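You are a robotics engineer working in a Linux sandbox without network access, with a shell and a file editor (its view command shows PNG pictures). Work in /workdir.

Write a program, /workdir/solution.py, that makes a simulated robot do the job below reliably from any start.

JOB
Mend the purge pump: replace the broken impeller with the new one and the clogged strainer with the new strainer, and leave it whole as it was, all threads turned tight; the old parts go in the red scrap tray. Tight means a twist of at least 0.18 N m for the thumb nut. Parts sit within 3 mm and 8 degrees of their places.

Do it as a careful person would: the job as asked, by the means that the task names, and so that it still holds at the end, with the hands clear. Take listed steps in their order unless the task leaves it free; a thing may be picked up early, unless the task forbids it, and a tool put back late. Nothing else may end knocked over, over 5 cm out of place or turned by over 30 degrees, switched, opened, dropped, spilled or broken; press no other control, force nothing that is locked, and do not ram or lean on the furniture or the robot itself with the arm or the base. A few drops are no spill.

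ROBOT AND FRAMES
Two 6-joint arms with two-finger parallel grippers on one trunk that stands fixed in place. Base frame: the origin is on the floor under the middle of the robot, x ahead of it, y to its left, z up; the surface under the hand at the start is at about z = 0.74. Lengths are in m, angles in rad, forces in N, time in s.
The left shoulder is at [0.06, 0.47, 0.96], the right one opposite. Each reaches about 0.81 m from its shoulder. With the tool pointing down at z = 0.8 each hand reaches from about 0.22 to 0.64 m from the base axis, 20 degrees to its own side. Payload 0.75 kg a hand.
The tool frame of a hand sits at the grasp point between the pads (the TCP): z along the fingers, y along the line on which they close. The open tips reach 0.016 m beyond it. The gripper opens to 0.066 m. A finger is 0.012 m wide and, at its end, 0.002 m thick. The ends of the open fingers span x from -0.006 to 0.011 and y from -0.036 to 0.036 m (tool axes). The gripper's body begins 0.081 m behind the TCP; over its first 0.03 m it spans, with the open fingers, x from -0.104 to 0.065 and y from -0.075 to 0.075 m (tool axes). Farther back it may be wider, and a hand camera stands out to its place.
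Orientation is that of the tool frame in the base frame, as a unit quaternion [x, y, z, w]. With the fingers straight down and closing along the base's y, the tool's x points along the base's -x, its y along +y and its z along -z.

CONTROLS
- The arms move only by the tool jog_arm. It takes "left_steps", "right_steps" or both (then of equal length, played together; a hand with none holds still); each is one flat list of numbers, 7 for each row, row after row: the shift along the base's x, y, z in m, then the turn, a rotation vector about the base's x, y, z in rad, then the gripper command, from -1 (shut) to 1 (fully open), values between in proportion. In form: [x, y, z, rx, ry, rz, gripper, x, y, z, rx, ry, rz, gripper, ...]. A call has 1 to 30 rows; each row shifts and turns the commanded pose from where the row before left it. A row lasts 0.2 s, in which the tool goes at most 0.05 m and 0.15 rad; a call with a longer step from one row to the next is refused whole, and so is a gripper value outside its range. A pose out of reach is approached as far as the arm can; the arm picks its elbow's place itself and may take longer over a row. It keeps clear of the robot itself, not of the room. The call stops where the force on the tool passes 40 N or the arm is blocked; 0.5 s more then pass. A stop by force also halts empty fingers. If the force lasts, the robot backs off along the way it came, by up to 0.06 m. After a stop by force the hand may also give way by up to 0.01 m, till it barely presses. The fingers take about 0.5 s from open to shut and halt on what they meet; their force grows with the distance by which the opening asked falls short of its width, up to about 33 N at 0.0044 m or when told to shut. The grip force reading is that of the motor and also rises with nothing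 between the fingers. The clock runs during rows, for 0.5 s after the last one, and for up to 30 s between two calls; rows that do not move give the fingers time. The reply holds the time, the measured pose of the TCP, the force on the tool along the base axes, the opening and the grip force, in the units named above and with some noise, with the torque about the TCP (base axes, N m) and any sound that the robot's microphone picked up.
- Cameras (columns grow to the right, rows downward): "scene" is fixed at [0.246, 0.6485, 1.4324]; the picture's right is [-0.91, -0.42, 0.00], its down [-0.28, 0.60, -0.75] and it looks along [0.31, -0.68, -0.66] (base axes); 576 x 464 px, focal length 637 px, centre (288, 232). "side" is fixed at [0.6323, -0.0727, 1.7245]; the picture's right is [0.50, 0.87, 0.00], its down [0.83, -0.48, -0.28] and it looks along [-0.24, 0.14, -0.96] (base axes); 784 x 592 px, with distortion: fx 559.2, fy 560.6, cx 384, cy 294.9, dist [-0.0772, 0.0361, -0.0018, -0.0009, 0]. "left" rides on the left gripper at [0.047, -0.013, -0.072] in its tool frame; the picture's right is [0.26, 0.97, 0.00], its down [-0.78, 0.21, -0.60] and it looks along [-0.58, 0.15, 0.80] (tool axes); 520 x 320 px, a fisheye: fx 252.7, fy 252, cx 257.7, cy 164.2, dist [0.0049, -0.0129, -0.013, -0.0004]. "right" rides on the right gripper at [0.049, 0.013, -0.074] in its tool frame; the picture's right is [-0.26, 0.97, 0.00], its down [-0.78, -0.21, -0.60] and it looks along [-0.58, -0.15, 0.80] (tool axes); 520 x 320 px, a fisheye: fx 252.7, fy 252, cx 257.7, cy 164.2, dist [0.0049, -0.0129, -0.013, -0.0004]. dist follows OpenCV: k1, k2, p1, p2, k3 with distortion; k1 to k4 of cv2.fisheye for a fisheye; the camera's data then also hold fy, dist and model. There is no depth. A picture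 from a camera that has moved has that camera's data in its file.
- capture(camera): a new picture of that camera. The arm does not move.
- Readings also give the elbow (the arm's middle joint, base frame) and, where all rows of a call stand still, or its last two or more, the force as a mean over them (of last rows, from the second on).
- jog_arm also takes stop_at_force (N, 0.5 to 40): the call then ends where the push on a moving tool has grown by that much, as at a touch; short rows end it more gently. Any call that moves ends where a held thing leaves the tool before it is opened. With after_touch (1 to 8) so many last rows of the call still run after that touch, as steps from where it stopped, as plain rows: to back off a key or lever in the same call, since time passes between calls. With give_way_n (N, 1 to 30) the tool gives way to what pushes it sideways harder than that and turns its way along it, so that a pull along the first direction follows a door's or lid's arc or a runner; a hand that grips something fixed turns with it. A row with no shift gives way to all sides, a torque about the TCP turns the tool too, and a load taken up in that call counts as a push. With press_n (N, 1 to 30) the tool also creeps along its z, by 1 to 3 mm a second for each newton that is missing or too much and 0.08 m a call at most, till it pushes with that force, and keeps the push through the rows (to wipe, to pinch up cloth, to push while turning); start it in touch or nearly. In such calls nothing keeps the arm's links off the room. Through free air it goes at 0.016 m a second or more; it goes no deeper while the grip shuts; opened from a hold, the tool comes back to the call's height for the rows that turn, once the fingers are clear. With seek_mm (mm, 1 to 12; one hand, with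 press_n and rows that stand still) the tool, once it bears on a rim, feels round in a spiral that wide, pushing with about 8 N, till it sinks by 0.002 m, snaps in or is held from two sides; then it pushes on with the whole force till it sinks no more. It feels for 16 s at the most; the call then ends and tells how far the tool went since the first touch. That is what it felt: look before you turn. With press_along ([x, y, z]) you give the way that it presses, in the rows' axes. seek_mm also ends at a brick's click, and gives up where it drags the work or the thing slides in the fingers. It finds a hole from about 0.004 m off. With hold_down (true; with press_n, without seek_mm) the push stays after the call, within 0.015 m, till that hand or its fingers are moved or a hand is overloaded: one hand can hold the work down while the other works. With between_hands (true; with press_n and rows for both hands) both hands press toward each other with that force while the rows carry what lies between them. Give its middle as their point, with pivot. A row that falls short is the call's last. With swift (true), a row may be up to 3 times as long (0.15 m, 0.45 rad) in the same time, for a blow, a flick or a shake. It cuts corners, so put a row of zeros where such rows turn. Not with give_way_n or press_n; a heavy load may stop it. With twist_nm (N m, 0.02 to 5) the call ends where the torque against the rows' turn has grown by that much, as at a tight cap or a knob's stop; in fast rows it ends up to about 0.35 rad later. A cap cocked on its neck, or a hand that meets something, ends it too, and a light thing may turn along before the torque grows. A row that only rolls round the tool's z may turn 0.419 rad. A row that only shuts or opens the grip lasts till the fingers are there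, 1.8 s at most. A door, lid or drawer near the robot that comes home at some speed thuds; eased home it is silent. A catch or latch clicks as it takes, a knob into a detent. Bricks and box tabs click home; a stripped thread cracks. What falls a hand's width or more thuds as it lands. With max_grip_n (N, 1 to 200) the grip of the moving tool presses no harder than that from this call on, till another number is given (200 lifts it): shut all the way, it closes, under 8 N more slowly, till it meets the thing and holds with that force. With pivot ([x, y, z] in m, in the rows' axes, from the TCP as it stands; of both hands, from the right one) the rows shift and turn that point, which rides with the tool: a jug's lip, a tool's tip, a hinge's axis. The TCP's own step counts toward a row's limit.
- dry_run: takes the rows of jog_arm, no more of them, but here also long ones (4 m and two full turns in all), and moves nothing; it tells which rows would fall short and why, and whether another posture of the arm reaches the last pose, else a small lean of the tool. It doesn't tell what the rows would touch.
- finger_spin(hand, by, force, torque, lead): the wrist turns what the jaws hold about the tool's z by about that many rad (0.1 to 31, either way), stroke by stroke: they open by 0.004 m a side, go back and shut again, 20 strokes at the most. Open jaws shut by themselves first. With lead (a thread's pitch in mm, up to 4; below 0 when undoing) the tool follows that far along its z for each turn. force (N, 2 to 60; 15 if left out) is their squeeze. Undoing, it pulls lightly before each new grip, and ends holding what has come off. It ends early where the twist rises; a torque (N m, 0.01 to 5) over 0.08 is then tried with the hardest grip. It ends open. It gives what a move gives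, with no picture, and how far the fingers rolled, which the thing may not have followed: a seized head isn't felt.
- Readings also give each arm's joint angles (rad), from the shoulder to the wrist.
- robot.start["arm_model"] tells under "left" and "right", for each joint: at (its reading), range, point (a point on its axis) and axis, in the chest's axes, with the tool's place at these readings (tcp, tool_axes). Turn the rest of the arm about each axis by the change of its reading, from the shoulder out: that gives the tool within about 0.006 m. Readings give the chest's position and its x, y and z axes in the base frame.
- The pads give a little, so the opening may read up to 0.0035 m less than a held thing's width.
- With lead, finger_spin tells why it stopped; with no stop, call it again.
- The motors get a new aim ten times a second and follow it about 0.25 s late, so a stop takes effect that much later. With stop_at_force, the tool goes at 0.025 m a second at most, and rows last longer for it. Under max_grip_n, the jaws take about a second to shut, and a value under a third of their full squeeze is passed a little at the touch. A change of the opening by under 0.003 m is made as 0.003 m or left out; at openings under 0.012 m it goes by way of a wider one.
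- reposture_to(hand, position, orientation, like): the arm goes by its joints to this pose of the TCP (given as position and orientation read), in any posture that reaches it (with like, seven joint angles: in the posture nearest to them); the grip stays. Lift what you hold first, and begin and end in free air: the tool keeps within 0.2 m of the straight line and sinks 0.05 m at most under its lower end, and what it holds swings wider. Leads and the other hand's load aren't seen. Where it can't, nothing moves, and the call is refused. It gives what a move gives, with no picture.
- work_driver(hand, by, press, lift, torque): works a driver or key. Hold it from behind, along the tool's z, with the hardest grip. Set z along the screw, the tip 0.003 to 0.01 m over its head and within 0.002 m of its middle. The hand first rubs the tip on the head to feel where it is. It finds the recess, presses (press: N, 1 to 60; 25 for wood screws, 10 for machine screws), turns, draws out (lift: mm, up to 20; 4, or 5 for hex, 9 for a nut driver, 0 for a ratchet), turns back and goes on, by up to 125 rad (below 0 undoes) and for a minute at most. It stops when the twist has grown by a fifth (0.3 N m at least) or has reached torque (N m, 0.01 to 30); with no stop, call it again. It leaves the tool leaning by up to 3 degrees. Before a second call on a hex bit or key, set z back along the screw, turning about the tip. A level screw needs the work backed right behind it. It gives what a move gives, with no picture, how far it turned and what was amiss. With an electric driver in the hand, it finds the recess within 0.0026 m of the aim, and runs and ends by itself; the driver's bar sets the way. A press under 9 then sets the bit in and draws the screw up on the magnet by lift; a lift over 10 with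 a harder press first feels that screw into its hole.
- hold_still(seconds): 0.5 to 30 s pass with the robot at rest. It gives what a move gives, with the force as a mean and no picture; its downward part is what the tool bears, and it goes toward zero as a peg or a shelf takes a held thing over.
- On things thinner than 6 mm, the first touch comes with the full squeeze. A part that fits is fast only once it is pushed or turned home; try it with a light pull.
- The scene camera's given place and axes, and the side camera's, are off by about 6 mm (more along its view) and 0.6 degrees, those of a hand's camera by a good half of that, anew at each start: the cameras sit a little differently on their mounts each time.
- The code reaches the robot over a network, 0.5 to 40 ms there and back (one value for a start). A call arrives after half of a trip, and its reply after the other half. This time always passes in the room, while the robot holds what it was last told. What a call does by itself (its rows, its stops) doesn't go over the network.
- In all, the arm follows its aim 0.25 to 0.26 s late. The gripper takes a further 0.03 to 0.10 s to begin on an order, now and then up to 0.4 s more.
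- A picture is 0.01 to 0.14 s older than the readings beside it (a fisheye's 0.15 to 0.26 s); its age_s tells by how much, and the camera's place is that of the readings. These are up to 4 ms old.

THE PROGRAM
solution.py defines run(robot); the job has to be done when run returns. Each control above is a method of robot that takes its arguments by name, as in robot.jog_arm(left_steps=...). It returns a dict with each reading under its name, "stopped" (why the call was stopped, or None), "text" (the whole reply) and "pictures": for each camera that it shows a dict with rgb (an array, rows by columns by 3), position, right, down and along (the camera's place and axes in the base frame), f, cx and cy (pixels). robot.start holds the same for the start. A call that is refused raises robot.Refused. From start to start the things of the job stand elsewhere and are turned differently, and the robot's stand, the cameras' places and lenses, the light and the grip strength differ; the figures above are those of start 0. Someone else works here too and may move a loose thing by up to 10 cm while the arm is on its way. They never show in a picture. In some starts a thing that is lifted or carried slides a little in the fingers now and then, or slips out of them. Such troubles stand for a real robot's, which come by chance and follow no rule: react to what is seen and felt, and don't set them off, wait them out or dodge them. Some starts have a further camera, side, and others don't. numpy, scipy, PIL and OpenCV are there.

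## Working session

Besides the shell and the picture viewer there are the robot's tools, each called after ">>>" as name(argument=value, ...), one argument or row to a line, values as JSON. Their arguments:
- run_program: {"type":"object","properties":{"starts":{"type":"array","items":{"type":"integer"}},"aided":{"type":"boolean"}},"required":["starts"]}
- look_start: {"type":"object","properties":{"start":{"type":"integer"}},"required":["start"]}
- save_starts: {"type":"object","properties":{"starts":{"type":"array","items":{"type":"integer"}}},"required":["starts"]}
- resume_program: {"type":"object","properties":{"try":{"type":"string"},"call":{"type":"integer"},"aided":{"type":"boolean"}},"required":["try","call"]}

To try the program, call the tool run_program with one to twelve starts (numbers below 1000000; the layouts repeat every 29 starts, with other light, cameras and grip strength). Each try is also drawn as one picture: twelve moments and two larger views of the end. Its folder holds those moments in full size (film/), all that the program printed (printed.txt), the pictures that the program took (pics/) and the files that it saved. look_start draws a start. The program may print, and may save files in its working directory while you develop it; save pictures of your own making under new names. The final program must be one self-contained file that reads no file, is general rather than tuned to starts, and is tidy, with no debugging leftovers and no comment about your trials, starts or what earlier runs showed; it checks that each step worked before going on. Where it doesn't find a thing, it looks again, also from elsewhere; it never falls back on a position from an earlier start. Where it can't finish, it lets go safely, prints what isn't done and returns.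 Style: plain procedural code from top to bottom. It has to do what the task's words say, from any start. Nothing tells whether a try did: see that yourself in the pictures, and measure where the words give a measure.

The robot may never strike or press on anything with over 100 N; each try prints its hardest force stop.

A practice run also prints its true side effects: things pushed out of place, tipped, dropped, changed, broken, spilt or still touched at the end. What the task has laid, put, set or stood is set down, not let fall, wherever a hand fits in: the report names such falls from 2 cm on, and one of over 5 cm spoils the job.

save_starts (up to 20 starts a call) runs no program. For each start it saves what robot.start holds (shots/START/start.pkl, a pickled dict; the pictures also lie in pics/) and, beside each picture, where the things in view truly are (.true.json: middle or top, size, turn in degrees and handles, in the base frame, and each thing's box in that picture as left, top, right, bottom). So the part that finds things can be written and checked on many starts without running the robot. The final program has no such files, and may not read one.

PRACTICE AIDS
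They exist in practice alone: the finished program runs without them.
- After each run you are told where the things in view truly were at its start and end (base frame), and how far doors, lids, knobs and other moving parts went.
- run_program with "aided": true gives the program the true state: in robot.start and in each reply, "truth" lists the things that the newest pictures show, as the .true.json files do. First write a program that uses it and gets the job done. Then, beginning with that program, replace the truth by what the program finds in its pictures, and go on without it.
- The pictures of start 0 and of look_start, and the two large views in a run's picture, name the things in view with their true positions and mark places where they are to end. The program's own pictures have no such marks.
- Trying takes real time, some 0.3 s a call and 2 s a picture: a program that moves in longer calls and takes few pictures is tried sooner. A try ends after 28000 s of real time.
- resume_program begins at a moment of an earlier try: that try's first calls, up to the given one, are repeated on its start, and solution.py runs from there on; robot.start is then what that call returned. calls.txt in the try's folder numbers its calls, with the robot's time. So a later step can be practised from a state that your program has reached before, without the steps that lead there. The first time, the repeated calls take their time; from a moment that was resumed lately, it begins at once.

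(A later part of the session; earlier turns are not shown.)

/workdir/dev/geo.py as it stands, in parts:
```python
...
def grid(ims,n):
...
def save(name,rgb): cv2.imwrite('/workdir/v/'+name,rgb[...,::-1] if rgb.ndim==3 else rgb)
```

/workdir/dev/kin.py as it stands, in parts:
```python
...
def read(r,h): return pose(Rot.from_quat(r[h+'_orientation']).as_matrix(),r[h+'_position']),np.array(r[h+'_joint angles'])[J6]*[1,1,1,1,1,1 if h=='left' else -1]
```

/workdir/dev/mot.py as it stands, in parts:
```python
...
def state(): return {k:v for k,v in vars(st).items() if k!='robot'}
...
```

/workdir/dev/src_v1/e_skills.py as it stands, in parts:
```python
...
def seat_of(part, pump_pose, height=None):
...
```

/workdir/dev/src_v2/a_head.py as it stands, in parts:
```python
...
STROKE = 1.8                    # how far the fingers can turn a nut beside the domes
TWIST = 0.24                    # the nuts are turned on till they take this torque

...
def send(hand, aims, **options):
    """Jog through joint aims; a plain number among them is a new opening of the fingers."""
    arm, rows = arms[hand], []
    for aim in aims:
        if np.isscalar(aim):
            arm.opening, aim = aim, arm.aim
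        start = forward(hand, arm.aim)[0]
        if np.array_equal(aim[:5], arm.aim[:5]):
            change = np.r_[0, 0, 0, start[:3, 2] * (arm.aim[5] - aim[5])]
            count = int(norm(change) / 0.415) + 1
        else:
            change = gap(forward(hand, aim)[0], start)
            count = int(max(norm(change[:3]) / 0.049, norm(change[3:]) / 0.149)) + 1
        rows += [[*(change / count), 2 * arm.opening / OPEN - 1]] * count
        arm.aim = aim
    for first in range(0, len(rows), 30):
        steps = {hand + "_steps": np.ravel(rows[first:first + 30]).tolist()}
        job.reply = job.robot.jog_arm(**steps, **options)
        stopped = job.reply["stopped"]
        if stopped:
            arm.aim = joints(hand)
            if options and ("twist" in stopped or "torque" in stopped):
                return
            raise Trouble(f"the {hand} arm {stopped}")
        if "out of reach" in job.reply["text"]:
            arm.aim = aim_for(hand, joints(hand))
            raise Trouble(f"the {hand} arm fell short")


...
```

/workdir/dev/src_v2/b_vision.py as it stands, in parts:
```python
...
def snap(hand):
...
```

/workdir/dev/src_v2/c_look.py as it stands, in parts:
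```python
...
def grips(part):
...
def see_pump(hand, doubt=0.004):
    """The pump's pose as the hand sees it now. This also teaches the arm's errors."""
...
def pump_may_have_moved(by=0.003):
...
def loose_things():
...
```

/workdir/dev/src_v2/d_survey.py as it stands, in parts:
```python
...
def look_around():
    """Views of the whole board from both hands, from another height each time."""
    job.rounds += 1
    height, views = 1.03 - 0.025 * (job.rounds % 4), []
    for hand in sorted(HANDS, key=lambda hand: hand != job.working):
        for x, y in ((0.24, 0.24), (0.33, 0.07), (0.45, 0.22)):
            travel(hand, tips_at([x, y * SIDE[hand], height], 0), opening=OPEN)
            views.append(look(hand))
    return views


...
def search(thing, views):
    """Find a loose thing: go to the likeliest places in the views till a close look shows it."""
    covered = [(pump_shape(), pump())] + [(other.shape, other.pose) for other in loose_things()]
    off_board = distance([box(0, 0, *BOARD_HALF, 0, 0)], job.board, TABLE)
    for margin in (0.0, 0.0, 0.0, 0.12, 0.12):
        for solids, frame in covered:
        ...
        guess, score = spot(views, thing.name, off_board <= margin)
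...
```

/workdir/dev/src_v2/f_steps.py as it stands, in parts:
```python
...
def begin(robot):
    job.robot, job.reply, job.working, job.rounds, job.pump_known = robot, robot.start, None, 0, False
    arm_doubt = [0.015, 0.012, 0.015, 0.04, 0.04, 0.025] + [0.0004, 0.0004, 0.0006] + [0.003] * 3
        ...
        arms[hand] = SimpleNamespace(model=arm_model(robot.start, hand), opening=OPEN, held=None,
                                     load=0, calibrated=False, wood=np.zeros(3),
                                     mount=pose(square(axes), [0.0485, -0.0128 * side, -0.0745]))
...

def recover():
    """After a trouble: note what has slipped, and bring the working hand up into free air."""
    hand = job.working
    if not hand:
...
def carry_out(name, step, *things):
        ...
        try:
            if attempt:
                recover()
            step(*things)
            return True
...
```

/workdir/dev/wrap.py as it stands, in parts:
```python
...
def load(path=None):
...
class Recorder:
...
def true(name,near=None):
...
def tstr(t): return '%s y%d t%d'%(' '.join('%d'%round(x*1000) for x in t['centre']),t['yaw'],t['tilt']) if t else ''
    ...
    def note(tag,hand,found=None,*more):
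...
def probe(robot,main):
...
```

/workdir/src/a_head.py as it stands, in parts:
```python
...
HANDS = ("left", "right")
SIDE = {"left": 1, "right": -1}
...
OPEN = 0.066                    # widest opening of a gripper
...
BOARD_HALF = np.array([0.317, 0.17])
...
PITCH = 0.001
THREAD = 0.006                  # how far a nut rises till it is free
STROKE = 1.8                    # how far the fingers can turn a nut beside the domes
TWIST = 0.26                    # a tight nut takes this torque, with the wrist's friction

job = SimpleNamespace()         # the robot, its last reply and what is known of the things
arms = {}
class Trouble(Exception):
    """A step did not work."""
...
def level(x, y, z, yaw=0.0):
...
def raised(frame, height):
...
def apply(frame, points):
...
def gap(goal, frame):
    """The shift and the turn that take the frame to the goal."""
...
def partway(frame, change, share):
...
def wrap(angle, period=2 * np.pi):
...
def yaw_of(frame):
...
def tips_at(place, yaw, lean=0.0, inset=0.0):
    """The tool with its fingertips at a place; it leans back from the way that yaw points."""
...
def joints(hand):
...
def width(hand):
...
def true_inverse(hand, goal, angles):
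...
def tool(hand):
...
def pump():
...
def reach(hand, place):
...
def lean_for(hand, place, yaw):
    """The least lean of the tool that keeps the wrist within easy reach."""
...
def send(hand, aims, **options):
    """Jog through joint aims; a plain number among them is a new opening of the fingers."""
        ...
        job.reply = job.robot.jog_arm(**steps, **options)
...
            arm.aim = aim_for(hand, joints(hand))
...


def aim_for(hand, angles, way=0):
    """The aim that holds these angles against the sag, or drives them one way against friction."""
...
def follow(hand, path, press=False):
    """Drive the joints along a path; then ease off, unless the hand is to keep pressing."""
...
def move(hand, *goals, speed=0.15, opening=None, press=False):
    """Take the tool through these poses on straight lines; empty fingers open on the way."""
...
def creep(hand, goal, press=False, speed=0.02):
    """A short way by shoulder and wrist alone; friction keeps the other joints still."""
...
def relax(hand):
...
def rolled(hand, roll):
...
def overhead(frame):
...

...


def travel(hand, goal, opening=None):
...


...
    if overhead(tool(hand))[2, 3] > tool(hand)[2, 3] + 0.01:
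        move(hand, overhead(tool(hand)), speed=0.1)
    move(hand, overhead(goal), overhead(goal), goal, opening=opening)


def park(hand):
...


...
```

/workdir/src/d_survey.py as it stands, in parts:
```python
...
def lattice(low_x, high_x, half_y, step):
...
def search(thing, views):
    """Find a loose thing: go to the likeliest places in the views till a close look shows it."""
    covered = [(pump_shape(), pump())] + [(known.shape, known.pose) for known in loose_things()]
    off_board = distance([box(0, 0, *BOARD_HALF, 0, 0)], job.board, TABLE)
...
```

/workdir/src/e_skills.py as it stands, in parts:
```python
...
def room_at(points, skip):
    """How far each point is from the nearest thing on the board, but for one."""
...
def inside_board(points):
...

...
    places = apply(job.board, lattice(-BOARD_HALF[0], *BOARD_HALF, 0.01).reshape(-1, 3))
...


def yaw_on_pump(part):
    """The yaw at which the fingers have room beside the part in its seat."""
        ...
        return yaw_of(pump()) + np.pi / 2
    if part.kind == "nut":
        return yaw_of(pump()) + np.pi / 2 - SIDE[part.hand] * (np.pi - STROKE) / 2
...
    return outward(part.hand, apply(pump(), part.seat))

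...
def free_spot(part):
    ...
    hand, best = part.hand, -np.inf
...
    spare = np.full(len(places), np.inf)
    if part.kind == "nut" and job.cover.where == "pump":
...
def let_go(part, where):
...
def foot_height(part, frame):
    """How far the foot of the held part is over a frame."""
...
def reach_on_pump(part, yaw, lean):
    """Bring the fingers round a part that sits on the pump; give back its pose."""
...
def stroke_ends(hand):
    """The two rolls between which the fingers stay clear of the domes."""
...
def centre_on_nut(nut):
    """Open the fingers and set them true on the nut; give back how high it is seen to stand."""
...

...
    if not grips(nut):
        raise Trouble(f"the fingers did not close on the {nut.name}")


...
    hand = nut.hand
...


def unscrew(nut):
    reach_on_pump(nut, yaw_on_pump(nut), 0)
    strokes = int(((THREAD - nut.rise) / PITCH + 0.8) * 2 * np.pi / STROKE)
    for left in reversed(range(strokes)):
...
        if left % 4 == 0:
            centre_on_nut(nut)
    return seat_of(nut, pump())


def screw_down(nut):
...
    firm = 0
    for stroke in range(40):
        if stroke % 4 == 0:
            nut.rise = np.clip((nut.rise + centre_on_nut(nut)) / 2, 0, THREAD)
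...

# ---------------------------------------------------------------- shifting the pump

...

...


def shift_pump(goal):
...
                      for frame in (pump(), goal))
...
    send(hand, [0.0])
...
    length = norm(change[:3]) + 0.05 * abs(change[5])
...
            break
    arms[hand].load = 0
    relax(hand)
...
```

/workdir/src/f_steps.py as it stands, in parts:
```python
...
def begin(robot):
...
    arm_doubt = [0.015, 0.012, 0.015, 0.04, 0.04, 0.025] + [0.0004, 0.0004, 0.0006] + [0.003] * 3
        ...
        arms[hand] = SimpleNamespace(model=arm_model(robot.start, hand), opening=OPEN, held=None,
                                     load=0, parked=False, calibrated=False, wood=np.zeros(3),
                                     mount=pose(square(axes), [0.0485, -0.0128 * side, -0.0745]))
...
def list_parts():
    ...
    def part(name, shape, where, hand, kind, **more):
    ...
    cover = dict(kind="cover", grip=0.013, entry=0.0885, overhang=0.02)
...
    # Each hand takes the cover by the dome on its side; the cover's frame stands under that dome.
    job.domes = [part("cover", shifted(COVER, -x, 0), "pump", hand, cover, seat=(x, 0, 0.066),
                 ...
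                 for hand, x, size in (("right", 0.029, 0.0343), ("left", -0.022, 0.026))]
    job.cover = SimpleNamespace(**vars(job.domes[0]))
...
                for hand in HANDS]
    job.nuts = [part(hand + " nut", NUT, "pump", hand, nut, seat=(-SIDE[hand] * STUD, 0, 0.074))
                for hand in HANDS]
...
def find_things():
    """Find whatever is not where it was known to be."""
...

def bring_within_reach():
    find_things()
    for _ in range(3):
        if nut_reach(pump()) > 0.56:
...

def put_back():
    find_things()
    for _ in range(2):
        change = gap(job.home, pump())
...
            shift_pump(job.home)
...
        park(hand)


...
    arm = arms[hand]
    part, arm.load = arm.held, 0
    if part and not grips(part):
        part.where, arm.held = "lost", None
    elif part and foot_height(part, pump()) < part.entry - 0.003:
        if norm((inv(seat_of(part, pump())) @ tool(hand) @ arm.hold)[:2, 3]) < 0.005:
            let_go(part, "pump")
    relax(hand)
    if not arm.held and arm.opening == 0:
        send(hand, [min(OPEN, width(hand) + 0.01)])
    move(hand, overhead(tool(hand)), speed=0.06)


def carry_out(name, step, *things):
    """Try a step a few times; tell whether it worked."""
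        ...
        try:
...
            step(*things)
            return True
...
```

```bash
cd /workdir && cp -r src dev/src_v2 && python3 - <<'E'
def edit(path, *pairs):
    s=open(path).read()
    for a,b in pairs:
        assert s.count(a)==1,(path,a,s.count(a))
        s=s.replace(a,b)
    open(path,'w').write(s)
def between(path,a,b=None):
    s=open(path).read(); return s[s.index(a):(s.index(b) if b else None)]
edit('src/a_head.py',
(between('src/a_head.py','        stopped = job.reply["stopped"]','def aim_for'),
'''        if job.reply["stopped"] or "out of reach" in job.reply["text"]:
            arm.load = 0
            arm.aim = aim_for(hand, joints(hand))
            raise Trouble(f"the {hand} arm {job.reply['stopped'] or 'fell short'}")


'''),
('TWIST = 0.24                    # the nuts are turned on till they take this torque',
 'TWIST = 0.26                    # a tight nut takes this torque, with the wrist\'s friction'),
(between('src/a_head.py','def travel('),
'''def other(hand):
    return HANDS[hand == "left"]


def travel(hand, goal, opening=None):
    """Up, over everything on the board, and down to the goal; an idle hand makes way first."""
    if not arms[other(hand)].parked and not arms[other(hand)].load:
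        park(other(hand))
    fly(hand, goal, opening)


def fly(hand, goal, opening):
    arms[hand].parked = False
    if overhead(tool(hand))[2, 3] > tool(hand)[2, 3] + 0.01:
        move(hand, overhead(tool(hand)), speed=0.1)
    move(hand, overhead(goal), overhead(goal), goal, opening=opening)


def park(hand):
    fly(hand, tips_at([0.28, 0.42 * SIDE[hand], 0.98], 0), OPEN)
    arms[hand].parked = True


def working_first():
    return sorted(HANDS, key=lambda hand: arms[hand].parked)


'''))
s=open('src/d_survey.py').read().replace('sorted(HANDS, key=lambda hand: hand != job.working)','working_first()').replace('[(other.shape, other.pose) for other in loose_things()]','[(known.shape, known.pose) for known in loose_things()]'); open('src/d_survey.py','w').write(s)
edit('src/e_skills.py',
(between('src/e_skills.py','def turn_nut(','# ---------------------------------------------------------------- shifting'),
'''def grip_nut(nut, roll):
    send(nut.hand, [nut.opening, rolled(nut.hand, roll), 0.0])
    if not grips(nut):
        raise Trouble(f"the fingers did not close on the {nut.name}")


def turn_nut(nut, roll):
    """Turn the gripped nut to that roll; give back the torque that it sets against tightening."""
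    hand = nut.hand
    nut.rise = np.clip(nut.rise + PITCH * (roll - joints(hand)[5]) / (2 * np.pi), 0, THREAD)
    send(hand, [rolled(hand, roll)], twist_nm=3 * TWIST)
    note('stroke', hand, pump())
    return job.reply[hand + "_ft_torque"][2]


def unscrew(nut):
    reach_on_pump(nut, yaw_on_pump(nut), 0)
    strokes = int(((THREAD - nut.rise) / PITCH + 0.8) * 2 * np.pi / STROKE)
    for left in reversed(range(strokes)):
        low, high = stroke_ends(nut.hand)
        grip_nut(nut, low)
        turn_nut(nut, high)
        if left % 4 == 0:
            centre_on_nut(nut)
    return seat_of(nut, pump())


def screw_down(nut):
    """Run the nut down, and near the cover go by small steps till it twice takes the full twist."""
    firm = 0
    for stroke in range(40):
        if stroke % 4 == 0:
            nut.rise = np.clip((nut.rise + centre_on_nut(nut)) / 2, 0, THREAD)
        low, roll = stroke_ends(nut.hand)
        grip_nut(nut, roll)
        step = STROKE if nut.rise > 0.0007 else 0.3
        while roll > low and firm < 2:
            roll = max(low, roll - step)
            twist = turn_nut(nut, roll)
            firm += twist > TWIST
            step = 0.12 if twist > TWIST / 2 else 0.3
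        if firm == 2:
            if centre_on_nut(nut) < 0.001:
                nut.rise = 0.0
                return
            break
    raise Trouble(f"the {nut.name} does not come tight on the cover")


'''),
('''    if part.kind == "nut":
        return yaw_of(pump()) + np.pi / 2 - SIDE[part.hand] * (np.pi - STROKE) / 2
''','''    if part.kind == "nut":
        return yaw_of(pump()) + np.pi / 2 - SIDE[part.hand] * (np.pi - STROKE) / 2
    if part.kind == "end":
        return yaw_of(pump()) + np.pi / 2 - SIDE[part.hand] * np.pi / 2
'''),
('''    places = apply(job.board, lattice(-BOARD_HALF[0], *BOARD_HALF, 0.01).reshape(-1, 3))
    places = places[np.abs(reach(hand, places) - 0.42) < 0.13]
''','''    places = board_places(hand)
'''),
('def yaw_on_pump(part):','''def board_places(hand):
    places = apply(job.board, lattice(-BOARD_HALF[0], *BOARD_HALF, 0.01).reshape(-1, 3))
    return places[np.abs(reach(hand, places) - 0.42) < 0.13]


def yaw_on_pump(part):'''),
(between('src/e_skills.py','def shift_pump('),
'''def steady_board(hand, away_from):
    """Press the shut fingers on a bare spot of the board."""
    places = board_places(hand)
    places = places[(inside_board(places) > 0.025) & (room_at(places, None) > 0.04)]
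    place = places[norm(places - away_from, axis=1).argmax()]
    travel(hand, raised(tips_at(place, 0), 0.012), opening=0.001)
    creep(hand, raised(tips_at(place, 0), -0.002), press=True)
    arms[hand].load = -14
    creep(hand, raised(tool(hand), -0.001), press=True)
    note('steady', hand, level(*place))


def shift_pump(goal):
    """Slide the pump by its nearer end, taking some of its weight; the other hand holds the board."""
    end = min(job.ends, key=lambda end: reach(end.hand, apply(pump() + goal, end.seat) / 2))
    hand, yaw = end.hand, yaw_on_pump(end)
    lean = 0.15 + max(lean_for(hand, apply(frame, end.seat), yaw + gap(frame, pump())[5])
                      for frame in (pump(), goal))
    steady_board(other(hand), (pump() + goal)[:3, 3] / 2)
    found = reach_on_pump(end, yaw, lean)
    send(hand, [0.0])
    if not grips(end):
        raise Trouble("the fingers did not close on the pump")
    start, hold, path, lag = tool(hand), inv(found) @ tool(hand), [joints(hand)], np.zeros(6)
    change = gap(level(*goal[:2, 3], found[2, 3], yaw_of(goal)) @ hold, start)
    length = norm(change[:3]) + 0.05 * abs(change[5])
    arms[hand].load, job.pump_known = 7, False
    for share in np.minimum(np.arange(0.008, length + 0.07, 0.008) / length, 1):
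        angles = true_inverse(hand, raised(partway(start, change, share), 0.001), joints(hand))
        path = list(np.linspace(path[-1], angles + lag, 3)[1:])
        follow(hand, path, press=True)
        lag += (angles - joints(hand)) * [0.5, 0, 0, 0.5, 0.5, 0.5]
        rest = change - gap(tool(hand), start)
        note('drag', hand, None, np.round(rest * 1000), job.reply[hand + '_wrist_force'])
        if norm(rest[:2]) + 0.05 * abs(rest[5]) < 0.005:
            break
    arms[hand].load = 0
    relax(hand)
    frame = tool(hand) @ inv(hold)
    job.state[24:] = frame[0, 3], frame[1, 3], yaw_of(frame)
    send(hand, [OPEN])
    move(hand, raised(tool(hand), 0.06), speed=0.06)
    arms[other(hand)].load = 0
    park(other(hand))
    pump_may_have_moved(0.01)
    see_pump(hand, 0.007)
    job.pump_known = True


'''))
edit('src/f_steps.py',
('job.robot, job.reply, job.working, job.rounds, job.pump_known = robot, robot.start, None, 0, False','job.robot, job.reply, job.rounds, job.pump_known = robot, robot.start, 0, False'),
('load=0, calibrated=False,','load=0, parked=False, calibrated=False,'),
('    job.cover = SimpleNamespace(**vars(job.domes[0]))\n','''    job.cover = SimpleNamespace(**vars(job.domes[0]))
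    job.ends = [part("pump", COVER[:1], "pump", hand, end, seat=(-SIDE[hand] * 0.05, 0, 0.066))
                for hand in HANDS]
'''),
('    # Each hand takes the cover','''    end = dict(kind="end", width=0.056, opening=OPEN, grip=-0.012)
    # Each hand takes the cover'''),
('''def bring_within_reach():
''','''def bring_within_reach():
    find_things()
'''),
(between('src/f_steps.py','def put_back','def carry_out'),
'''def put_back():
    find_things()
    for _ in range(2):
        change = gap(job.home, pump())
        if norm(change[:3]) > 0.03 or abs(change[5]) > 0.3:
            shift_pump(job.home)
    for hand in working_first():
        park(hand)


def recover(hand):
    """After a trouble: note what has slipped, and bring the hand up into free air."""
    arm = arms[hand]
    part, arm.load = arm.held, 0
    if part and not grips(part):
        part.where, arm.held = "lost", None
    elif part and foot_height(part, pump()) < part.entry - 0.003:
        if norm((inv(seat_of(part, pump())) @ tool(hand) @ arm.hold)[:2, 3]) < 0.005:
            let_go(part, "pump")
    relax(hand)
    if not arm.held and arm.opening == 0:
        send(hand, [min(OPEN, width(hand) + 0.01)])
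    move(hand, overhead(tool(hand)), speed=0.06)


'''),
('''            if attempt:
                recover()
''','''            for hand in working_first() if attempt else ():
                recover(hand)
'''),
('''    recover()
    for hand in HANDS:
''','''    for hand in working_first():
        recover(hand)
'''))
E
cat > dev/ed.py <<'E'
def edit(path, *pairs):
    path='/workdir/src/'+path; s=open(path).read()
    for a,b in pairs:
        assert s.count(a)==1,(path,a,s.count(a))
        s=s.replace(a,b)
    open(path,'w').write(s)
def between(path,a,b=None):
    s=open('/workdir/src/'+path).read(); i=s.index(a); return s[i:(s.index(b,i) if b else None)]
E
grep -n "job.working" src/*; python3 -m pyflakes --version 2>&1 | head -1
cat > solution.py <<'E'
import sys; sys.path.insert(0,'/workdir/dev')
from wrap import *
def run(robot): probe(robot,main)
def main(P,robot):
    P.begin(robot); j=P.job
    nut=j.nuts[1-int(os.getcwd().split('start')[-1])%2]; h=nut.hand
    def ny():
        P.snap(h); print('   true', tstr(true('thumb nut',P.apply(P.pump(),nut.seat))), '|', tstr(true('body')))
    def loosen():
        P.centre_on_nut(nut); lo,hi=P.stroke_ends(h); P.grip_nut(nut,lo); ny()
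        for k in range(1,10): P.turn_nut(nut,lo+.08*k)
        ny(); P.turn_nut(nut,hi)
    def test():
        P.reach_on_pump(nut,P.yaw_on_pump(nut),0); loosen(); P.screw_down(nut); ny(); loosen(); P.screw_down(nut); ny()
        for k in range(3):
            lo,hi=P.stroke_ends(h); P.grip_nut(nut,hi); P.turn_nut(nut,(lo+hi)/2); P.turn_nut(nut,lo); ny(); P.centre_on_nut(nut)
    for s in [('bear',P.get_bearings),('reach',P.bring_within_reach),('test',test),('back',P.put_back)]:
        if not P.carry_out(*s): break
E
python3 -c "
import sys; sys.path.insert(0,'dev')
import wrap; wrap.load()"
```

```text
python3.13: No module named pyflakes
```

>>> run_program(
  starts=[12,23,27,20,18],
  aided=true,
)

```text
start 12: the program ran to its end; ended at 139 s after 85 calls; force stops 0; side effects: pump board is still touched; picture: runs/018_start12/film.png
truly, at the start (base frame, m): purge pump body middle [0.424, 0.036, 0.793], turned -46.0 degrees; new impeller middle [0.51, 0.279, 0.762], turned 0.0 degrees; new strainer middle [0.293, 0.079, 0.763], turned -176.0 degrees; pump cover middle [0.424, 0.036, 0.826], turned -46.0 degrees; thumb nut middle [0.378, 0.083, 0.832], turned -46.0 degrees; thumb nut middle [0.47, -0.011, 0.832], turned -46.0 degrees; red scrap tray top [0.45, -0.155, 0.753], turned -90.0 degrees; purge pump parts board middle [0.38, 0.08, 0.744], turned -90.0 degrees; red scrap tray middle [0.45, -0.155, 0.761], turned -90.0 degrees; folded teal t-shirt middle [0.323, -0.358, 0.771], turned -89.0 degrees; folded teal t-shirt middle [0.317, -0.352, 0.75], turned -91.0 degrees; yellow t-shirt middle [0.544, -0.345, 0.769], its own corners (two of the hem, then the upper outer ends) [[0.592, -0.365, 0.742], [0.526, -0.359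, 0.741], [0.458, -0.365, 0.741], [0.609, -0.307, 0.741]], the middle of its top edge [0.489, -0.33, 0.762], 20% lying open
truly, at the end (base frame, m): purge pump body middle [0.424, 0.037, 0.793], turned -46.0 degrees; new impeller middle [0.51, 0.279, 0.762], turned 0.0 degrees; new strainer middle [0.293, 0.079, 0.763], turned -176.0 degrees; pump cover middle [0.424, 0.037, 0.826], turned -46.0 degrees; thumb nut middle [0.378, 0.084, 0.832], turned -46.0 degrees; thumb nut middle [0.471, -0.011, 0.832], turned -46.0 degrees; red scrap tray top [0.45, -0.155, 0.753], turned -90.0 degrees; folded teal t-shirt middle [0.317, -0.352, 0.75], turned -91.0 degrees; folded teal t-shirt middle [0.323, -0.358, 0.771], turned -89.0 degrees; red scrap tray middle [0.45, -0.155, 0.761], turned -90.0 degrees; red long-sleeved top middle [0.45, 0.498, 0.768], its own corners (two of the hem, then the upper outer ends) [[0.463, 0.414, 0.744], [0.419, 0.423, 0.741], [0.377, 0.502, 0.755], [0.448, 0.558, 0.755]], the middle of its top edge [0.369, 0.519, 0.753], 15% lying open; purge pump parts board middle [0.38, 0.08, 0.744], turned -90.0 degrees; yellow t-shirt middle [0.544, -0.345, 0.769], its own corners (two of the hem, then the upper outer ends) [[0.592, -0.365, 0.742], [0.526, -0.359, 0.741], [0.458, -0.365, 0.741], [0.609, -0.307, 0.741]], the middle of its top edge [0.489, -0.33, 0.762], 20% lying open

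start 23: the program ran to its end; ended at 250 s after 160 calls; force stops 0; side effects: none; picture: runs/018_start23/film.png
truly, at the start (base frame, m): purge pump body middle [0.475, 0.04, 0.793], turned -64.0 degrees; new impeller middle [0.586, 0.265, 0.762], turned 177.0 degrees; new strainer middle [0.383, 0.194, 0.763], turned -172.0 degrees; pump cover middle [0.475, 0.04, 0.826], turned -64.0 degrees; thumb nut middle [0.446, 0.099, 0.832], turned -64.0 degrees; thumb nut middle [0.505, -0.02, 0.832], turned -64.0 degrees; red scrap tray top [0.55, -0.205, 0.753], turned -90.0 degrees; purge pump parts board middle [0.48, 0.03, 0.744], turned -90.0 degrees; red scrap tray middle [0.55, -0.205, 0.761], turned -90.0 degrees; red long-sleeved top middle [0.55, 0.448, 0.768], its own corners (two of the hem, then the upper outer ends) [[0.563, 0.364, 0.744], [0.519, 0.373, 0.741], [0.477, 0.452, 0.755], [0.548, 0.508, 0.755]], the middle of its top edge [0.469, 0.469, 0.753], 15% lying open; folded teal t-shirt middle [0.423, -0.408, 0.771], turned -89.0 degrees; folded teal t-shirt middle [0.417, -0.402, 0.75], turned -91.0 degrees
truly, at the end (base frame, m): purge pump body middle [0.44, -0.065, 0.793], turned -63.0 degrees; new impeller middle [0.586, 0.265, 0.762], turned 176.0 degrees; new strainer middle [0.383, 0.194, 0.763], turned -172.0 degrees; pump cover middle [0.44, -0.065, 0.826], turned -63.0 degrees; thumb nut middle [0.41, -0.006, 0.832], turned -63.0 degrees; thumb nut middle [0.47, -0.124, 0.832], turned -63.0 degrees; red scrap tray top [0.55, -0.205, 0.753], turned -90.0 degrees; purge pump parts board middle [0.48, 0.03, 0.744], turned -90.0 degrees; folded teal t-shirt middle [0.423, -0.408, 0.771], turned -89.0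 degrees; folded teal t-shirt middle [0.417, -0.402, 0.75], turned -91.0 degrees; red scrap tray middle [0.55, -0.205, 0.761], turned -90.0 degrees; yellow t-shirt middle [0.644, -0.395, 0.769], its own corners (two of the hem, then the upper outer ends) [[0.692, -0.415, 0.742], [0.626, -0.409, 0.741], [0.558, -0.415, 0.741], [0.709, -0.357, 0.741]], the middle of its top edge [0.589, -0.38, 0.762], 20% lying open

start 27: the program ran to its end; ended at 425 s after 387 calls; force stops 0; side effects: none; picture: runs/018_start27/film.png
truly, at the start (base frame, m): purge pump body middle [0.451, -0.107, 0.793], turned -90.0 degrees; new impeller middle [0.553, 0.118, 0.762], turned -127.0 degrees; new strainer middle [0.391, 0.154, 0.763], turned 29.0 degrees; pump cover middle [0.451, -0.107, 0.826], turned -90.0 degrees; thumb nut middle [0.451, -0.041, 0.832], turned -90.0 degrees; thumb nut middle [0.451, -0.173, 0.832], turned -90.0 degrees; red scrap tray top [0.5, -0.305, 0.753], turned -90.0 degrees; purge pump parts board middle [0.43, -0.07, 0.744], turned -90.0 degrees; red scrap tray middle [0.5, -0.305, 0.761], turned -90.0 degrees; red long-sleeved top middle [0.5, 0.348, 0.768], its own corners (two of the hem, then the upper outer ends) [[0.513, 0.264, 0.744], [0.469, 0.273, 0.741], [0.427, 0.352, 0.755], [0.498, 0.408, 0.755]], the middle of its top edge [0.419, 0.369, 0.753], 15% lying open; folded teal t-shirt middle [0.373, -0.508, 0.771], turned -89.0 degrees; folded teal t-shirt middle [0.366, -0.503, 0.75], turned -91.0 degrees
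truly, at the end (base frame, m): purge pump body middle [0.424, -0.005, 0.793], turned -91.0 degrees; new impeller middle [0.578, 0.082, 0.762], turned -127.0 degrees; new strainer middle [0.417, 0.121, 0.763], turned 29.0 degrees; pump cover middle [0.424, -0.005, 0.826], turned -91.0 degrees; thumb nut middle [0.424, 0.061, 0.832], turned -132.0 degrees; thumb nut middle [0.423, -0.071, 0.832], turned -91.0 degrees; red scrap tray top [0.517, -0.34, 0.753], turned -91.0 degrees; purge pump parts board middle [0.452, -0.104, 0.744], turned -91.0 degrees; folded teal t-shirt middle [0.372, -0.516, 0.771], turned -92.0 degrees; folded teal t-shirt middle [0.366, -0.51, 0.75], turned -94.0 degrees; red long-sleeved top middle [0.5, 0.348, 0.768], its own corners (two of the hem, then the upper outer ends) [[0.513, 0.264, 0.744], [0.469, 0.273, 0.741], [0.427, 0.352, 0.755], [0.498, 0.408, 0.755]], the middle of its top edge [0.419, 0.369, 0.753], 15% lying open; red scrap tray middle [0.517, -0.34, 0.761], turned -91.0 degrees; purge pump leaflet middle [0.827, -0.035, 0.873], turned -82.0 degrees; yellow t-shirt middle [0.594, -0.496, 0.768], its own corners (two of the hem, then the upper outer ends) [[0.642, -0.515, 0.741], [0.576, -0.51, 0.741], [0.508, -0.515, 0.741], [0.661, -0.458, 0.741]], the middle of its top edge [0.539, -0.48, 0.762], 20% lying open

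start 20: the program ran to its end; ended at 498 s after 477 calls; force stops 0; side effects: pp nut1 is still touched; picture: runs/018_start20/film.png
truly, at the start (base frame, m): purge pump body middle [0.461, 0.065, 0.793], turned -89.0 degrees; new impeller middle [0.518, 0.291, 0.762], turned 34.0 degrees; new strainer middle [0.441, 0.212, 0.763], turned -7.0 degrees; pump cover middle [0.461, 0.065, 0.826], turned -89.0 degrees; thumb nut middle [0.459, 0.131, 0.832], turned -89.0 degrees; thumb nut middle [0.462, -0.001, 0.832], turned -89.0 degrees; red scrap tray top [0.6, -0.205, 0.753], turned -90.0 degrees; purge pump parts board middle [0.53, 0.03, 0.744], turned -90.0 degrees; red scrap tray middle [0.6, -0.205, 0.761], turned -90.0 degrees; folded teal t-shirt middle [0.473, -0.408, 0.771], turned -89.0 degrees; folded teal t-shirt middle [0.467, -0.403, 0.75], turned -91.0 degrees; red long-sleeved top middle [0.6, 0.448, 0.768], its own corners (two of the hem, then the upper outer ends) [[0.613, 0.364, 0.744], [0.569, 0.373, 0.741], [0.527, 0.452, 0.755], [0.598, 0.508, 0.755]], the middle of its top edge [0.519, 0.469, 0.753], 15% lying open
truly, at the end (base frame, m): purge pump body middle [0.463, 0.018, 0.793], turned -92.0 degrees; new impeller middle [0.569, 0.35, 0.762], turned 33.0 degrees; new strainer middle [0.491, 0.272, 0.763], turned -7.0 degrees; pump cover middle [0.463, 0.018, 0.826], turned -91.0 degrees; thumb nut middle [0.465, 0.084, 0.832], turned -91.0 degrees; thumb nut middle [0.461, -0.048, 0.832], turned -128.0 degrees; red scrap tray top [0.646, -0.148, 0.753], turned -91.0 degrees; purge pump parts board middle [0.579, 0.089, 0.744], turned -91.0 degrees; red scrap tray middle [0.646, -0.148, 0.761],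 turned -91.0 degrees; folded teal t-shirt middle [0.467, -0.403, 0.75], turned -91.0 degrees; folded teal t-shirt middle [0.473, -0.408, 0.771], turned -89.0 degrees; red long-sleeved top middle [0.608, 0.471, 0.767], its own corners (two of the hem, then the upper outer ends) [[0.637, 0.407, 0.743], [0.591, 0.408, 0.742], [0.53, 0.464, 0.755], [0.6, 0.524, 0.749]], the middle of its top edge [0.519, 0.48, 0.752], 15% lying open; yellow t-shirt middle [0.693, -0.395, 0.769], its own corners (two of the hem, then the upper outer ends) [[0.742, -0.415, 0.742], [0.676, -0.41, 0.741], [0.608, -0.416, 0.741], [0.759, -0.357, 0.741]], the middle of its top edge [0.639, -0.38, 0.762], 20% lying open

start 18: the program ran to its end; ended at 325 s after 249 calls; force stops 0; side effects: none; picture: runs/018_start18/film.png
truly, at the start (base frame, m): purge pump body middle [0.439, -0.06, 0.793], turned -120.0 degrees; new impeller middle [0.534, 0.21, 0.762], turned 37.0 degrees; new strainer middle [0.471, 0.106, 0.763], turned 116.0 degrees; pump cover middle [0.439, -0.06, 0.826], turned -120.0 degrees; thumb nut middle [0.472, -0.003, 0.832], turned -120.0 degrees; thumb nut middle [0.406, -0.117, 0.832], turned -120.0 degrees; red scrap tray top [0.55, -0.255, 0.753], turned -90.0 degrees; red scrap tray middle [0.55, -0.255, 0.761], turned -90.0 degrees; folded teal t-shirt middle [0.423, -0.458, 0.771], turned -89.0 degrees; folded teal t-shirt middle [0.416, -0.453, 0.75], turned -91.0 degrees; purge pump parts board middle [0.48, -0.02, 0.744], turned -90.0 degrees; yellow t-shirt middle [0.643, -0.445, 0.769], its own corners (two of the hem, then the upper outer ends) [[0.692, -0.465, 0.742], [0.626, -0.46, 0.741], [0.558, -0.465, 0.741], [0.709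, -0.407, 0.741]], the middle of its top edge [0.589, -0.43, 0.762], 20% lying open
truly, at the end (base frame, m): purge pump body middle [0.461, -0.013, 0.793], turned -118.0 degrees; new impeller middle [0.547, 0.221, 0.762], turned 36.0 degrees; new strainer middle [0.487, 0.136, 0.763], turned 103.0 degrees; pump cover middle [0.461, -0.013, 0.826], turned -118.0 degrees; thumb nut middle [0.492, 0.045, 0.832], turned -118.0 degrees; thumb nut middle [0.43, -0.071, 0.832], turned -160.0 degrees; red scrap tray top [0.556, -0.245, 0.753], turned -91.0 degrees; folded teal t-shirt middle [0.423, -0.458, 0.771], turned -89.0 degrees; folded teal t-shirt middle [0.416, -0.453, 0.75], turned -91.0 degrees; red long-sleeved top middle [0.55, 0.398, 0.768], its own corners (two of the hem, then the upper outer ends) [[0.563, 0.314, 0.744], [0.519, 0.323, 0.741], [0.477, 0.402, 0.755], [0.548, 0.458, 0.755]], the middle of its top edge [0.469, 0.419, 0.753], 15% lying open; red scrap tray middle [0.556, -0.245, 0.761], turned -91.0 degrees; yellow t-shirt middle [0.643, -0.445, 0.769], its own corners (two of the hem, then the upper outer ends) [[0.692, -0.465, 0.742], [0.626, -0.46, 0.741], [0.558, -0.465, 0.741], [0.709, -0.407, 0.741]], the middle of its top edge [0.589, -0.43, 0.762], 20% lying open
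```

```bash
cd /workdir; for s in 12 23; do echo == $s; grep -E "drag|steady|!|Trouble|STEP|Error" runs/018_start$s/out.txt | cut -c1-150; done | head -70; for s in 27 20 18; do echo == $s; grep -E "steady|!|Trouble|STEP|Error" runs/018_start$s/out.txt | cut -c1-150; grep MARK runs/018_start$s/out.txt | sed -E 's/; new.*(parts boa[^;]*).*/; \1/' | cut -c1-120; done
```

```text
== 12
STEP bear True
  ! 57 None ["right hand out of reach, approached as far as the arm can: row 1 (row 1: the arm would meet the robot's body; short by 0.006 m and 0.017
Trouble trying to reach: the right arm fell short
  ! 64 None ["right hand out of reach, approached as far as the arm can: row 1 (row 1: the arm would meet the robot's body; short by 0.013 m and 0.035
Trouble trying to reach: the right arm fell short
  ! 71 None ["right hand out of reach, approached as far as the arm can: row 1 (row 1: the arm would meet the robot's body; short by 0.013 m and 0.035
Trouble trying to reach: the right arm fell short
  ! 78 None ["right hand out of reach, approached as far as the arm can: row 1 (row 1: the arm would meet the robot's body; short by 0.009 m and 0.017
Trouble trying to reach: the right arm fell short
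  ! 85 None ["right hand out of reach, approached as far as the arm can: row 1 (row 1: the arm would meet the robot's body; short by 0.012 m and 0.035
Trouble trying to reach: the right arm fell short
STEP reach False
== 23
STEP bear True
  57 steady tip 1.2 0.5 0.9 defl 0 9 0 2 -4 2 w 0.0 Fz 20.2 M 0.0
  65 drag  defl 16 21 -12 0 -5 16 w 57.8 Fz -4.2 M -0.29 [ -37. -108.   -1.   -8.   -3.   12.] [-12.9, 14.9, -4.2]
  66 drag  defl 23 20 -11 8 -5 1 w 57.8 Fz -2.8 M 0.03 [ -36. -101.   -0.   -8.   -0.  -10.] [-12.0, 15.6, -2.8]
  67 drag  defl 36 21 -14 16 -4 -23 w 58.0 Fz -4.3 M 0.37 [-36. -96.  -0.  -5.  -4. -37.] [-11.5, 16.2, -4.3]
  68 drag  defl 46 15 -2 16 -11 -38 w 57.8 Fz -5.2 M 0.6 [-34. -86.  -0.  -2.  -6. -40.] [-10.5, 16.0, -5.2]
  69 drag  defl 48 15 -2 9 -6 -33 w 57.8 Fz -4.2 M 0.2 [-29. -75.  -0.   3.  -0. -16.] [-0.6, 9.0, -4.2]
  70 drag  defl 46 22 -16 8 7 -32 w 57.8 Fz -5.4 M 0.4 [-22. -64.  -1.   8.   4.  -3.] [-4.2, 12.7, -5.4]
  71 drag  defl 53 22 -13 10 5 -24 w 57.8 Fz -5.9 M 0.28 [-22. -60.  -1.   0.   4.   1.] [-7.4, 16.9, -5.9]
  72 drag  defl 52 19 -5 13 -2 -29 w 57.8 Fz -4.3 M 0.32 [-17. -50.  -1.  -4.   0.   1.] [-7.3, 16.5, -4.3]
  73 drag  defl 55 20 -7 11 0 -24 w 57.8 Fz -4.7 M 0.4 [-15. -42.  -1.  -0.   1.   3.] [-8.4, 17.7, -4.7]
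  74 drag  defl 54 22 -10 13 1 -32 w 57.8 Fz -6.6 M 0.45 [-11. -34.  -2.  -0.   0.  -4.] [-7.1, 18.3, -6.6]
  75 drag  defl 54 16 -2 11 -7 -33 w 58.0 Fz -5.0 M 0.35 [ -8. -26.  -0.  -3.  -5.  -3.] [-7.6, 19.2, -5.0]
  76 drag  defl 44 15 2 10 -8 -29 w 58.0 Fz -7.0 M 0.48 [ -1. -13.  -1.   2.  -1.  13.] [-7.3, 16.5, -7.0]
  77 drag  defl 44 17 -2 8 -11 -30 w 58.0 Fz -5.0 M 0.47 [-0. -8. -1. -1. -4.  6.] [-9.4, 20.1, -5.0]
  78 drag  defl 47 21 -8 6 -9 -21 w 58.0 Fz -5.6 M 0.39 [-0. -3. -1.  1. -1.  8.] [-10.7, 21.3, -5.6]
Trouble trying to reach: the pump does not show where it was
Trouble trying to reach: the pump does not show where it was
Trouble trying to reach: the pump does not show where it was
Trouble trying to reach: the pump does not show where it was
Trouble trying to reach: the pump does not show where it was
STEP reach False
== 27
STEP bear True
  56 steady tip 1.3 -0.7 -1.3 defl 0 9 0 0 -2 2 w 0.0 Fz 21.6 M -0.03
STEP reach True
  ! 170 stopped in row 3 (left hand): the held thing left the tool; the commanded pose is now the measured one ['stopped in row 3 (left hand): the hel
Trouble trying to test: the left arm stopped in row 3 (left hand): the held thing left the tool; the commanded pose is now the measured one
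  ! 244 stopped in row 3 (left hand): the held thing left the tool; the commanded pose is now the measured one ['stopped in row 3 (left hand): the hel
Trouble trying to test: the left arm stopped in row 3 (left hand): the held thing left the tool; the commanded pose is now the measured one
  ! 271 stopped in row 3 (left hand): the held thing left the tool; the commanded pose is now the measured one ['stopped in row 3 (left hand): the hel
Trouble trying to test: the left arm stopped in row 3 (left hand): the held thing left the tool; the commanded pose is now the measured one
  ! 299 stopped in row 3 (left hand): the held thing left the tool; the commanded pose is now the measured one ['stopped in row 3 (left hand): the hel
Trouble trying to test: the left arm stopped in row 3 (left hand): the held thing left the tool; the commanded pose is now the measured one
  ! 387 stopped in row 3 (left hand): the held thing left the tool; the commanded pose is now the measured one ['stopped in row 3 (left hand): the hel
Trouble trying to test: the left arm stopped in row 3 (left hand): the held thing left the tool; the commanded pose is now the measured one
STEP test False
MARK 1 52 t 83.5 | body 451 -107 793 y-90 t0; parts boa 430 -70 744 y-90 t0
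MARK 2 90 t 134.9 | body 400 26 793 y-90 t0; parts boa 430 -70 744 y-90 t0
MARK 3 387 t 424.8 | body 423 -4 793 y-90 t0; parts boa 452 -103 744 y-91 t0
== 20
STEP bear True
  57 steady tip -0.6 0.1 -3.0 defl 0 8 2 -2 -3 -4 w 0.0 Fz 19.3 M 0.02
STEP reach True
  ! 179 stopped in row 3 (right hand): the held thing left the tool; the commanded pose is now the measured one ['stopped in row 3 (right hand): the h
Trouble trying to test: the right arm stopped in row 3 (right hand): the held thing left the tool; the commanded pose is now the measured one
  ! 255 stopped in row 3 (right hand): the held thing left the tool; the commanded pose is now the measured one ['stopped in row 3 (right hand): the h
Trouble trying to test: the right arm stopped in row 3 (right hand): the held thing left the tool; the commanded pose is now the measured one
  ! 332 stopped in row 3 (right hand): the held thing left the tool; the commanded pose is now the measured one ['stopped in row 3 (right hand): the h
Trouble trying to test: the right arm stopped in row 3 (right hand): the held thing left the tool; the commanded pose is now the measured one
  ! 404 stopped in row 3 (right hand): the held thing left the tool; the commanded pose is now the measured one ['stopped in row 3 (right hand): the h
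Trouble trying to test: the right arm stopped in row 3 (right hand): the held thing left the tool; the commanded pose is now the measured one
  ! 477 stopped in row 3 (right hand): the held thing left the tool; the commanded pose is now the measured one ['stopped in row 3 (right hand): the h
Trouble trying to test: the right arm stopped in row 3 (right hand): the held thing left the tool; the commanded pose is now the measured one
STEP test False
MARK 1 52 t 81.6 | body 461 65 793 y-89 t0; parts boa 530 30 744 y-90 t0
MARK 2 95 t 141.1 | body 412 -38 793 y-90 t0; parts boa 530 30 744 y-90 t0
MARK 3 477 t 498.3 | body 453 7 793 y-92 t0; parts boa 570 79 744 y-90 t0
== 18
STEP bear True
  56 steady tip -0.2 1.3 3.3 defl 0 10 -2 1 -1 0 w 0.0 Fz 20.4 M -0.03
STEP reach True
Trouble trying to test: the pump does not show where it was
Trouble trying to test: the pump does not show where it was
Trouble trying to test: the pump does not show where it was
STEP test True
  222 steady tip -0.2 1.7 3.4 defl 0 10 0 0 -3 0 w 0.0 Fz 17.9 M -0.01
STEP back True
MARK 1 52 t 83.2 | body 439 -60 793 y-120 t0; parts boa 480 -20 744 y-90 t0
MARK 2 86 t 130.3 | body 408 39 793 y-111 t0; parts boa 480 -20 744 y-90 t0
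MARK 3 199 t 239.8 | body 417 51 793 y-114 t0; parts boa 489 -9 744 y-91 t0
MARK 4 249 t 325.4 | body 461 -13 793 y-118 t0; parts boa 489 -9 744 y-91 t0
```

```bash
cd /workdir && for s in 27 18; do echo; echo == $s; grep -E "stroke|true|nut tip" runs/018_start$s/out.txt | awk '{ if ($2=="stroke") printf "%s ", $NF; else if ($1=="true") printf "\n[%s %s | %s]\n", $4,$5,$11; else printf "(seen %s) ", $NF }'; done
```

```text
== 27
(seen -0.0) 
[832 y-90 | y-90]
-0.11 -0.09 -0.08 -0.05 -0.05 -0.1 -0.01 -0.04 -0.03 
[833 y-50 | y-90]
-0.02 (seen 0.2) 0.1 0.03 0.04 0.04 0.0 0.17 0.25 0.29 0.36 (seen -0.0) 
[832 y-108 | y-90]
(seen -0.0) 
[832 y-108 | y-90]
-0.26 -0.24 -0.18 -0.08 -0.11 -0.03 -0.07 -0.07 -0.03 
[833 y-67 | y-90]
-0.08 (seen 0.2) 0.09 0.04 0.05 0.04 0.09 0.13 0.11 0.34 0.4 (seen -0.0) 
[832 y-113 | y-90]
0.45 (seen -0.0) 
[832 y-124 | y-89]
-0.28 -0.39 -0.39 -0.31 -0.18 -0.27 -0.34 -0.11 -0.6 
[832 y-122 | y-89]
-0.03 (seen 0.2) 0.04 0.13 0.23 0.31 0.37 (seen 0.0) 
[832 y-111 | y-90]
(seen -0.0) 
[832 y-111 | y-90]
-0.19 -0.23 -0.1 -0.24 -0.33 -0.18 -0.17 -0.08 -0.07 
[832 y-87 | y-90]
-0.06 (seen 0.2) 0.0 -0.03 0.05 0.08 0.3 0.4 (seen -0.1) 
[832 y-111 | y-90]
0.36 (seen -0.0) 
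[832 y-131 | y-89]
-0.4 -0.33 -0.14 -0.15 -0.36 -0.33 -0.47 -0.22 -0.3 
[832 y-129 | y-89]
(seen 0.2) 
[832 y-129 | y-89]
-0.37 -0.36 -0.07 -0.2 -0.28 -0.32 -0.43 -0.06 -0.22 
[832 y-128 | y-89]
(seen 0.2) 
[832 y-129 | y-90]
-0.41 -0.37 -0.31 -0.18 -0.2 -0.31 -0.19 -0.55 -0.24 
[832 y-126 | y-90]
-0.06 (seen 0.8) 0.19 0.35 0.26 0.35 (seen 0.4) 
[832 y-116 | y-90]
(seen -0.0) 
[832 y-116 | y-90]
-0.2 -0.18 -0.31 -0.37 -0.24 -0.22 -0.15 -0.17 -0.1 
[832 y-89 | y-90]
-0.02 (seen 0.2) 0.02 0.06 0.04 0.15 0.24 0.24 0.31 0.41 (seen -0.0) 
[832 y-111 | y-90]
0.36 0.2 
[832 y-131 | y-90]
(seen -0.0) 0.41 0.11 
[832 y-132 | y-90]
(seen -0.1) 0.31 
== 18
(seen 0.2) 
[832 y-111 | y-111]
-0.11 -0.08 -0.04 0.0 -0.05 -0.02 -0.04 -0.02 -0.01 
[833 y-70 | y-111]
-0.02 (seen 0.5) 0.03 0.01 0.04 0.04 0.05 0.12 0.24 0.31 0.41 (seen 0.1) 
[832 y-131 | y-111]
(seen 0.1) 
[832 y-131 | y-111]
-0.26 -0.19 -0.11 -0.22 -0.27 -0.24 -0.2 -0.07 -0.08 
[832 y-108 | y-111]
-0.05 (seen 0.5) 0.07 0.01 0.04 0.09 0.31 0.4 (seen 0.3) 
[832 y-131 | y-111]
0.38 0.79 
[832 y-153 | y-112]
(seen 0.3) 0.33 0.14 
[832 y-155 | y-114]
(seen 0.3) 0.31 0.16 
[832 y-156 | y-114]
(seen 0.2) 
```

```bash
cd /workdir && grep -A40 "78 drag" runs/018_start23/out.txt | cut -c1-130; grep -B3 -A9 -m2 "does not show" runs/018_start18/out.txt | cut -c1-130
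```

```text
  78 drag  defl 47 21 -8 6 -9 -21 w 58.0 Fz -5.6 M 0.39 [-0. -3. -1.  1. -1.  8.] [-10.7, 21.3, -5.6]
   fit 84 see_pump 0.41 d 1.6 -2.7 0.3 | -6 0 16 at 413.4 -24.8 749.3
   fit 84 see_pump 0.34 d 20.9 -34.4 6.8 | 17 -1 11 at 432.7 -56.5 755.8
Trouble trying to reach: the pump does not show where it was
   spot 101 spot 0.57 391.0 -333.0 0
   fit 103 see_pump 0.14 d 29.6 23.7 -2.1 | 33 -105 57 at 420.6 -309.3 746.9
   fit 103 see_pump 0.14 d 29.2 23.9 -2.4 | 34 -102 58 at 420.2 -309.1 746.6
Trouble trying to reach: the pump does not show where it was
   spot 120 spot 0.53 391.0 -324.0 -174
   fit 122 see_pump 0.16 d 10.3 -12.8 15.8 | -34 -59 -10 at 401.3 -336.8 764.8
   fit 122 see_pump 0.16 d 13.7 -8.2 15.9 | -6 -150 -63 at 404.7 -332.2 764.9
Trouble trying to reach: the pump does not show where it was
   spot 139 spot 0.52 397.0 -330.0 0
   fit 141 see_pump 0.14 d 25.7 22.3 -5.1 | 26 -86 64 at 422.7 -307.7 743.9
   fit 141 see_pump 0.13 d 24.6 22.6 -6.6 | 24 -69 70 at 421.6 -307.4 742.4
Trouble trying to reach: the pump does not show where it was
   spot 158 spot 0.56 388.0 -321.0 -145
   fit 160 see_pump 0.18 d 27.8 2.2 14.5 | -53 18 93 at 415.8 -318.8 763.5
   fit 160 see_pump 0.17 d 25.1 1.1 18.8 | -80 49 126 at 413.1 -319.9 767.8
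Trouble trying to reach: the pump does not show where it was
STEP reach False
MARK 2 160 t 250.1 | body 440 -65 793 y-63 t0; new impel 586 265 762 y176 t0; new strai 383 194 763 y-172 t0; pump cove 440 -65 82
real 462 cpu 12
MARK 2 86 t 130.3 | body 408 39 793 y-111 t0; new impel 534 210 762 y37 t0; new strai 475 124 763 y104 t0; pump cove 408 39 826 y-
   fit 89 see_pump 0.25 d 1.8 4.2 1.6 | -14 -3 1 at 390.5 -8.2 750.6
   fit 89 see_pump 0.41 d 19.9 47.7 11.9 | 147 -74 -6 at 408.6 35.3 760.9
Trouble trying to test: the pump does not show where it was
   fit 95 see_pump 0.24 d -0.8 -3.6 1.5 | -10 -2 -1 at 387.8 -16.0 750.5
   fit 95 see_pump 0.41 d 20.1 46.8 12.1 | 167 -75 -8 at 408.8 34.4 761.1
Trouble trying to test: the pump does not show where it was
   fit 101 see_pump 0.25 d 1.8 4.0 1.2 | -4 -9 2 at 390.5 -8.3 750.2
   fit 101 see_pump 0.41 d 20.0 48.0 9.8 | 126 -66 -5 at 408.6 35.7 758.8
Trouble trying to test: the pump does not show where it was
   fit 107 see_pump 0.25 d 1.7 3.8 1.5 | -1 -9 0 at 390.4 -8.6 750.5
   fit 107 see_pump 0.56 d 19.6 47.6 3.8 | 39 -24 -3 at 408.2 35.3 752.8
   fit 109 see_pump 0.66 d 3.0 4.5 0.8 | -9 3 2 at 407.1 33.7 749.8
   fit 112 see_pump 0.61 d 0.7 0.5 -0.8 | -10 2 0 at 409.2 35.6 748.2
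   fit 114 see_pump 0.63 d 0.0 0.0 -1.0 | -8 4 0 at 409.3 36.3 748.0
   fit 114 see_nut 0.56 d -0.0 0.0 0.2 | 0 0 0 at 385.0 -24.4 822.7
```

```bash
cd /workdir && ls runs/018_start23/pics | grep png | tr '\n' ' '; python3 - <<'E'
import sys; sys.path.insert(0,'dev')
import geo,cv2,glob
f=sorted(glob.glob('runs/018_start23/pics/*.png'))
f=[x for x in f if 'left' in x or 'right' in x]
ims=[cv2.imread(x)[...,::-1] for x in f[-14:-7]]+[cv2.imread(x)[...,::-1] for x in f[-29:-27]]
geo.save('s23.png',geo.grid(ims,3))
E
```

```text
000_left.png 000_right.png 000_scene.png 000_side.png 005_left.png 008_left.png 010_left.png 014_right.png 017_right.png 019_right.png 023_right.png 025_right.png 027_right.png 032_left.png 034_left.png 037_left.png 039_left.png 042_left.png 044_left.png 048_right.png 051_right.png 053_right.png 056_right.png 061_left.png 065_left.png 075_left.png 077_left.png 079_left.png 104_left.png 111_left.png 114_left.png 116_left.png 120_right.png 122_right.png 124_right.png 127_right.png 134_right.png 136_right.png 138_right.png 142_left.png 144_left.png 146_left.png 149_left.png 155_left.png 158_left.png 160_left.png 163_right.png 166_right.png 168_right.png 170_right.png 177_right.png 179_right.png 181_right.png 185_left.png 187_left.png 189_left.png 192_left.png 
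```

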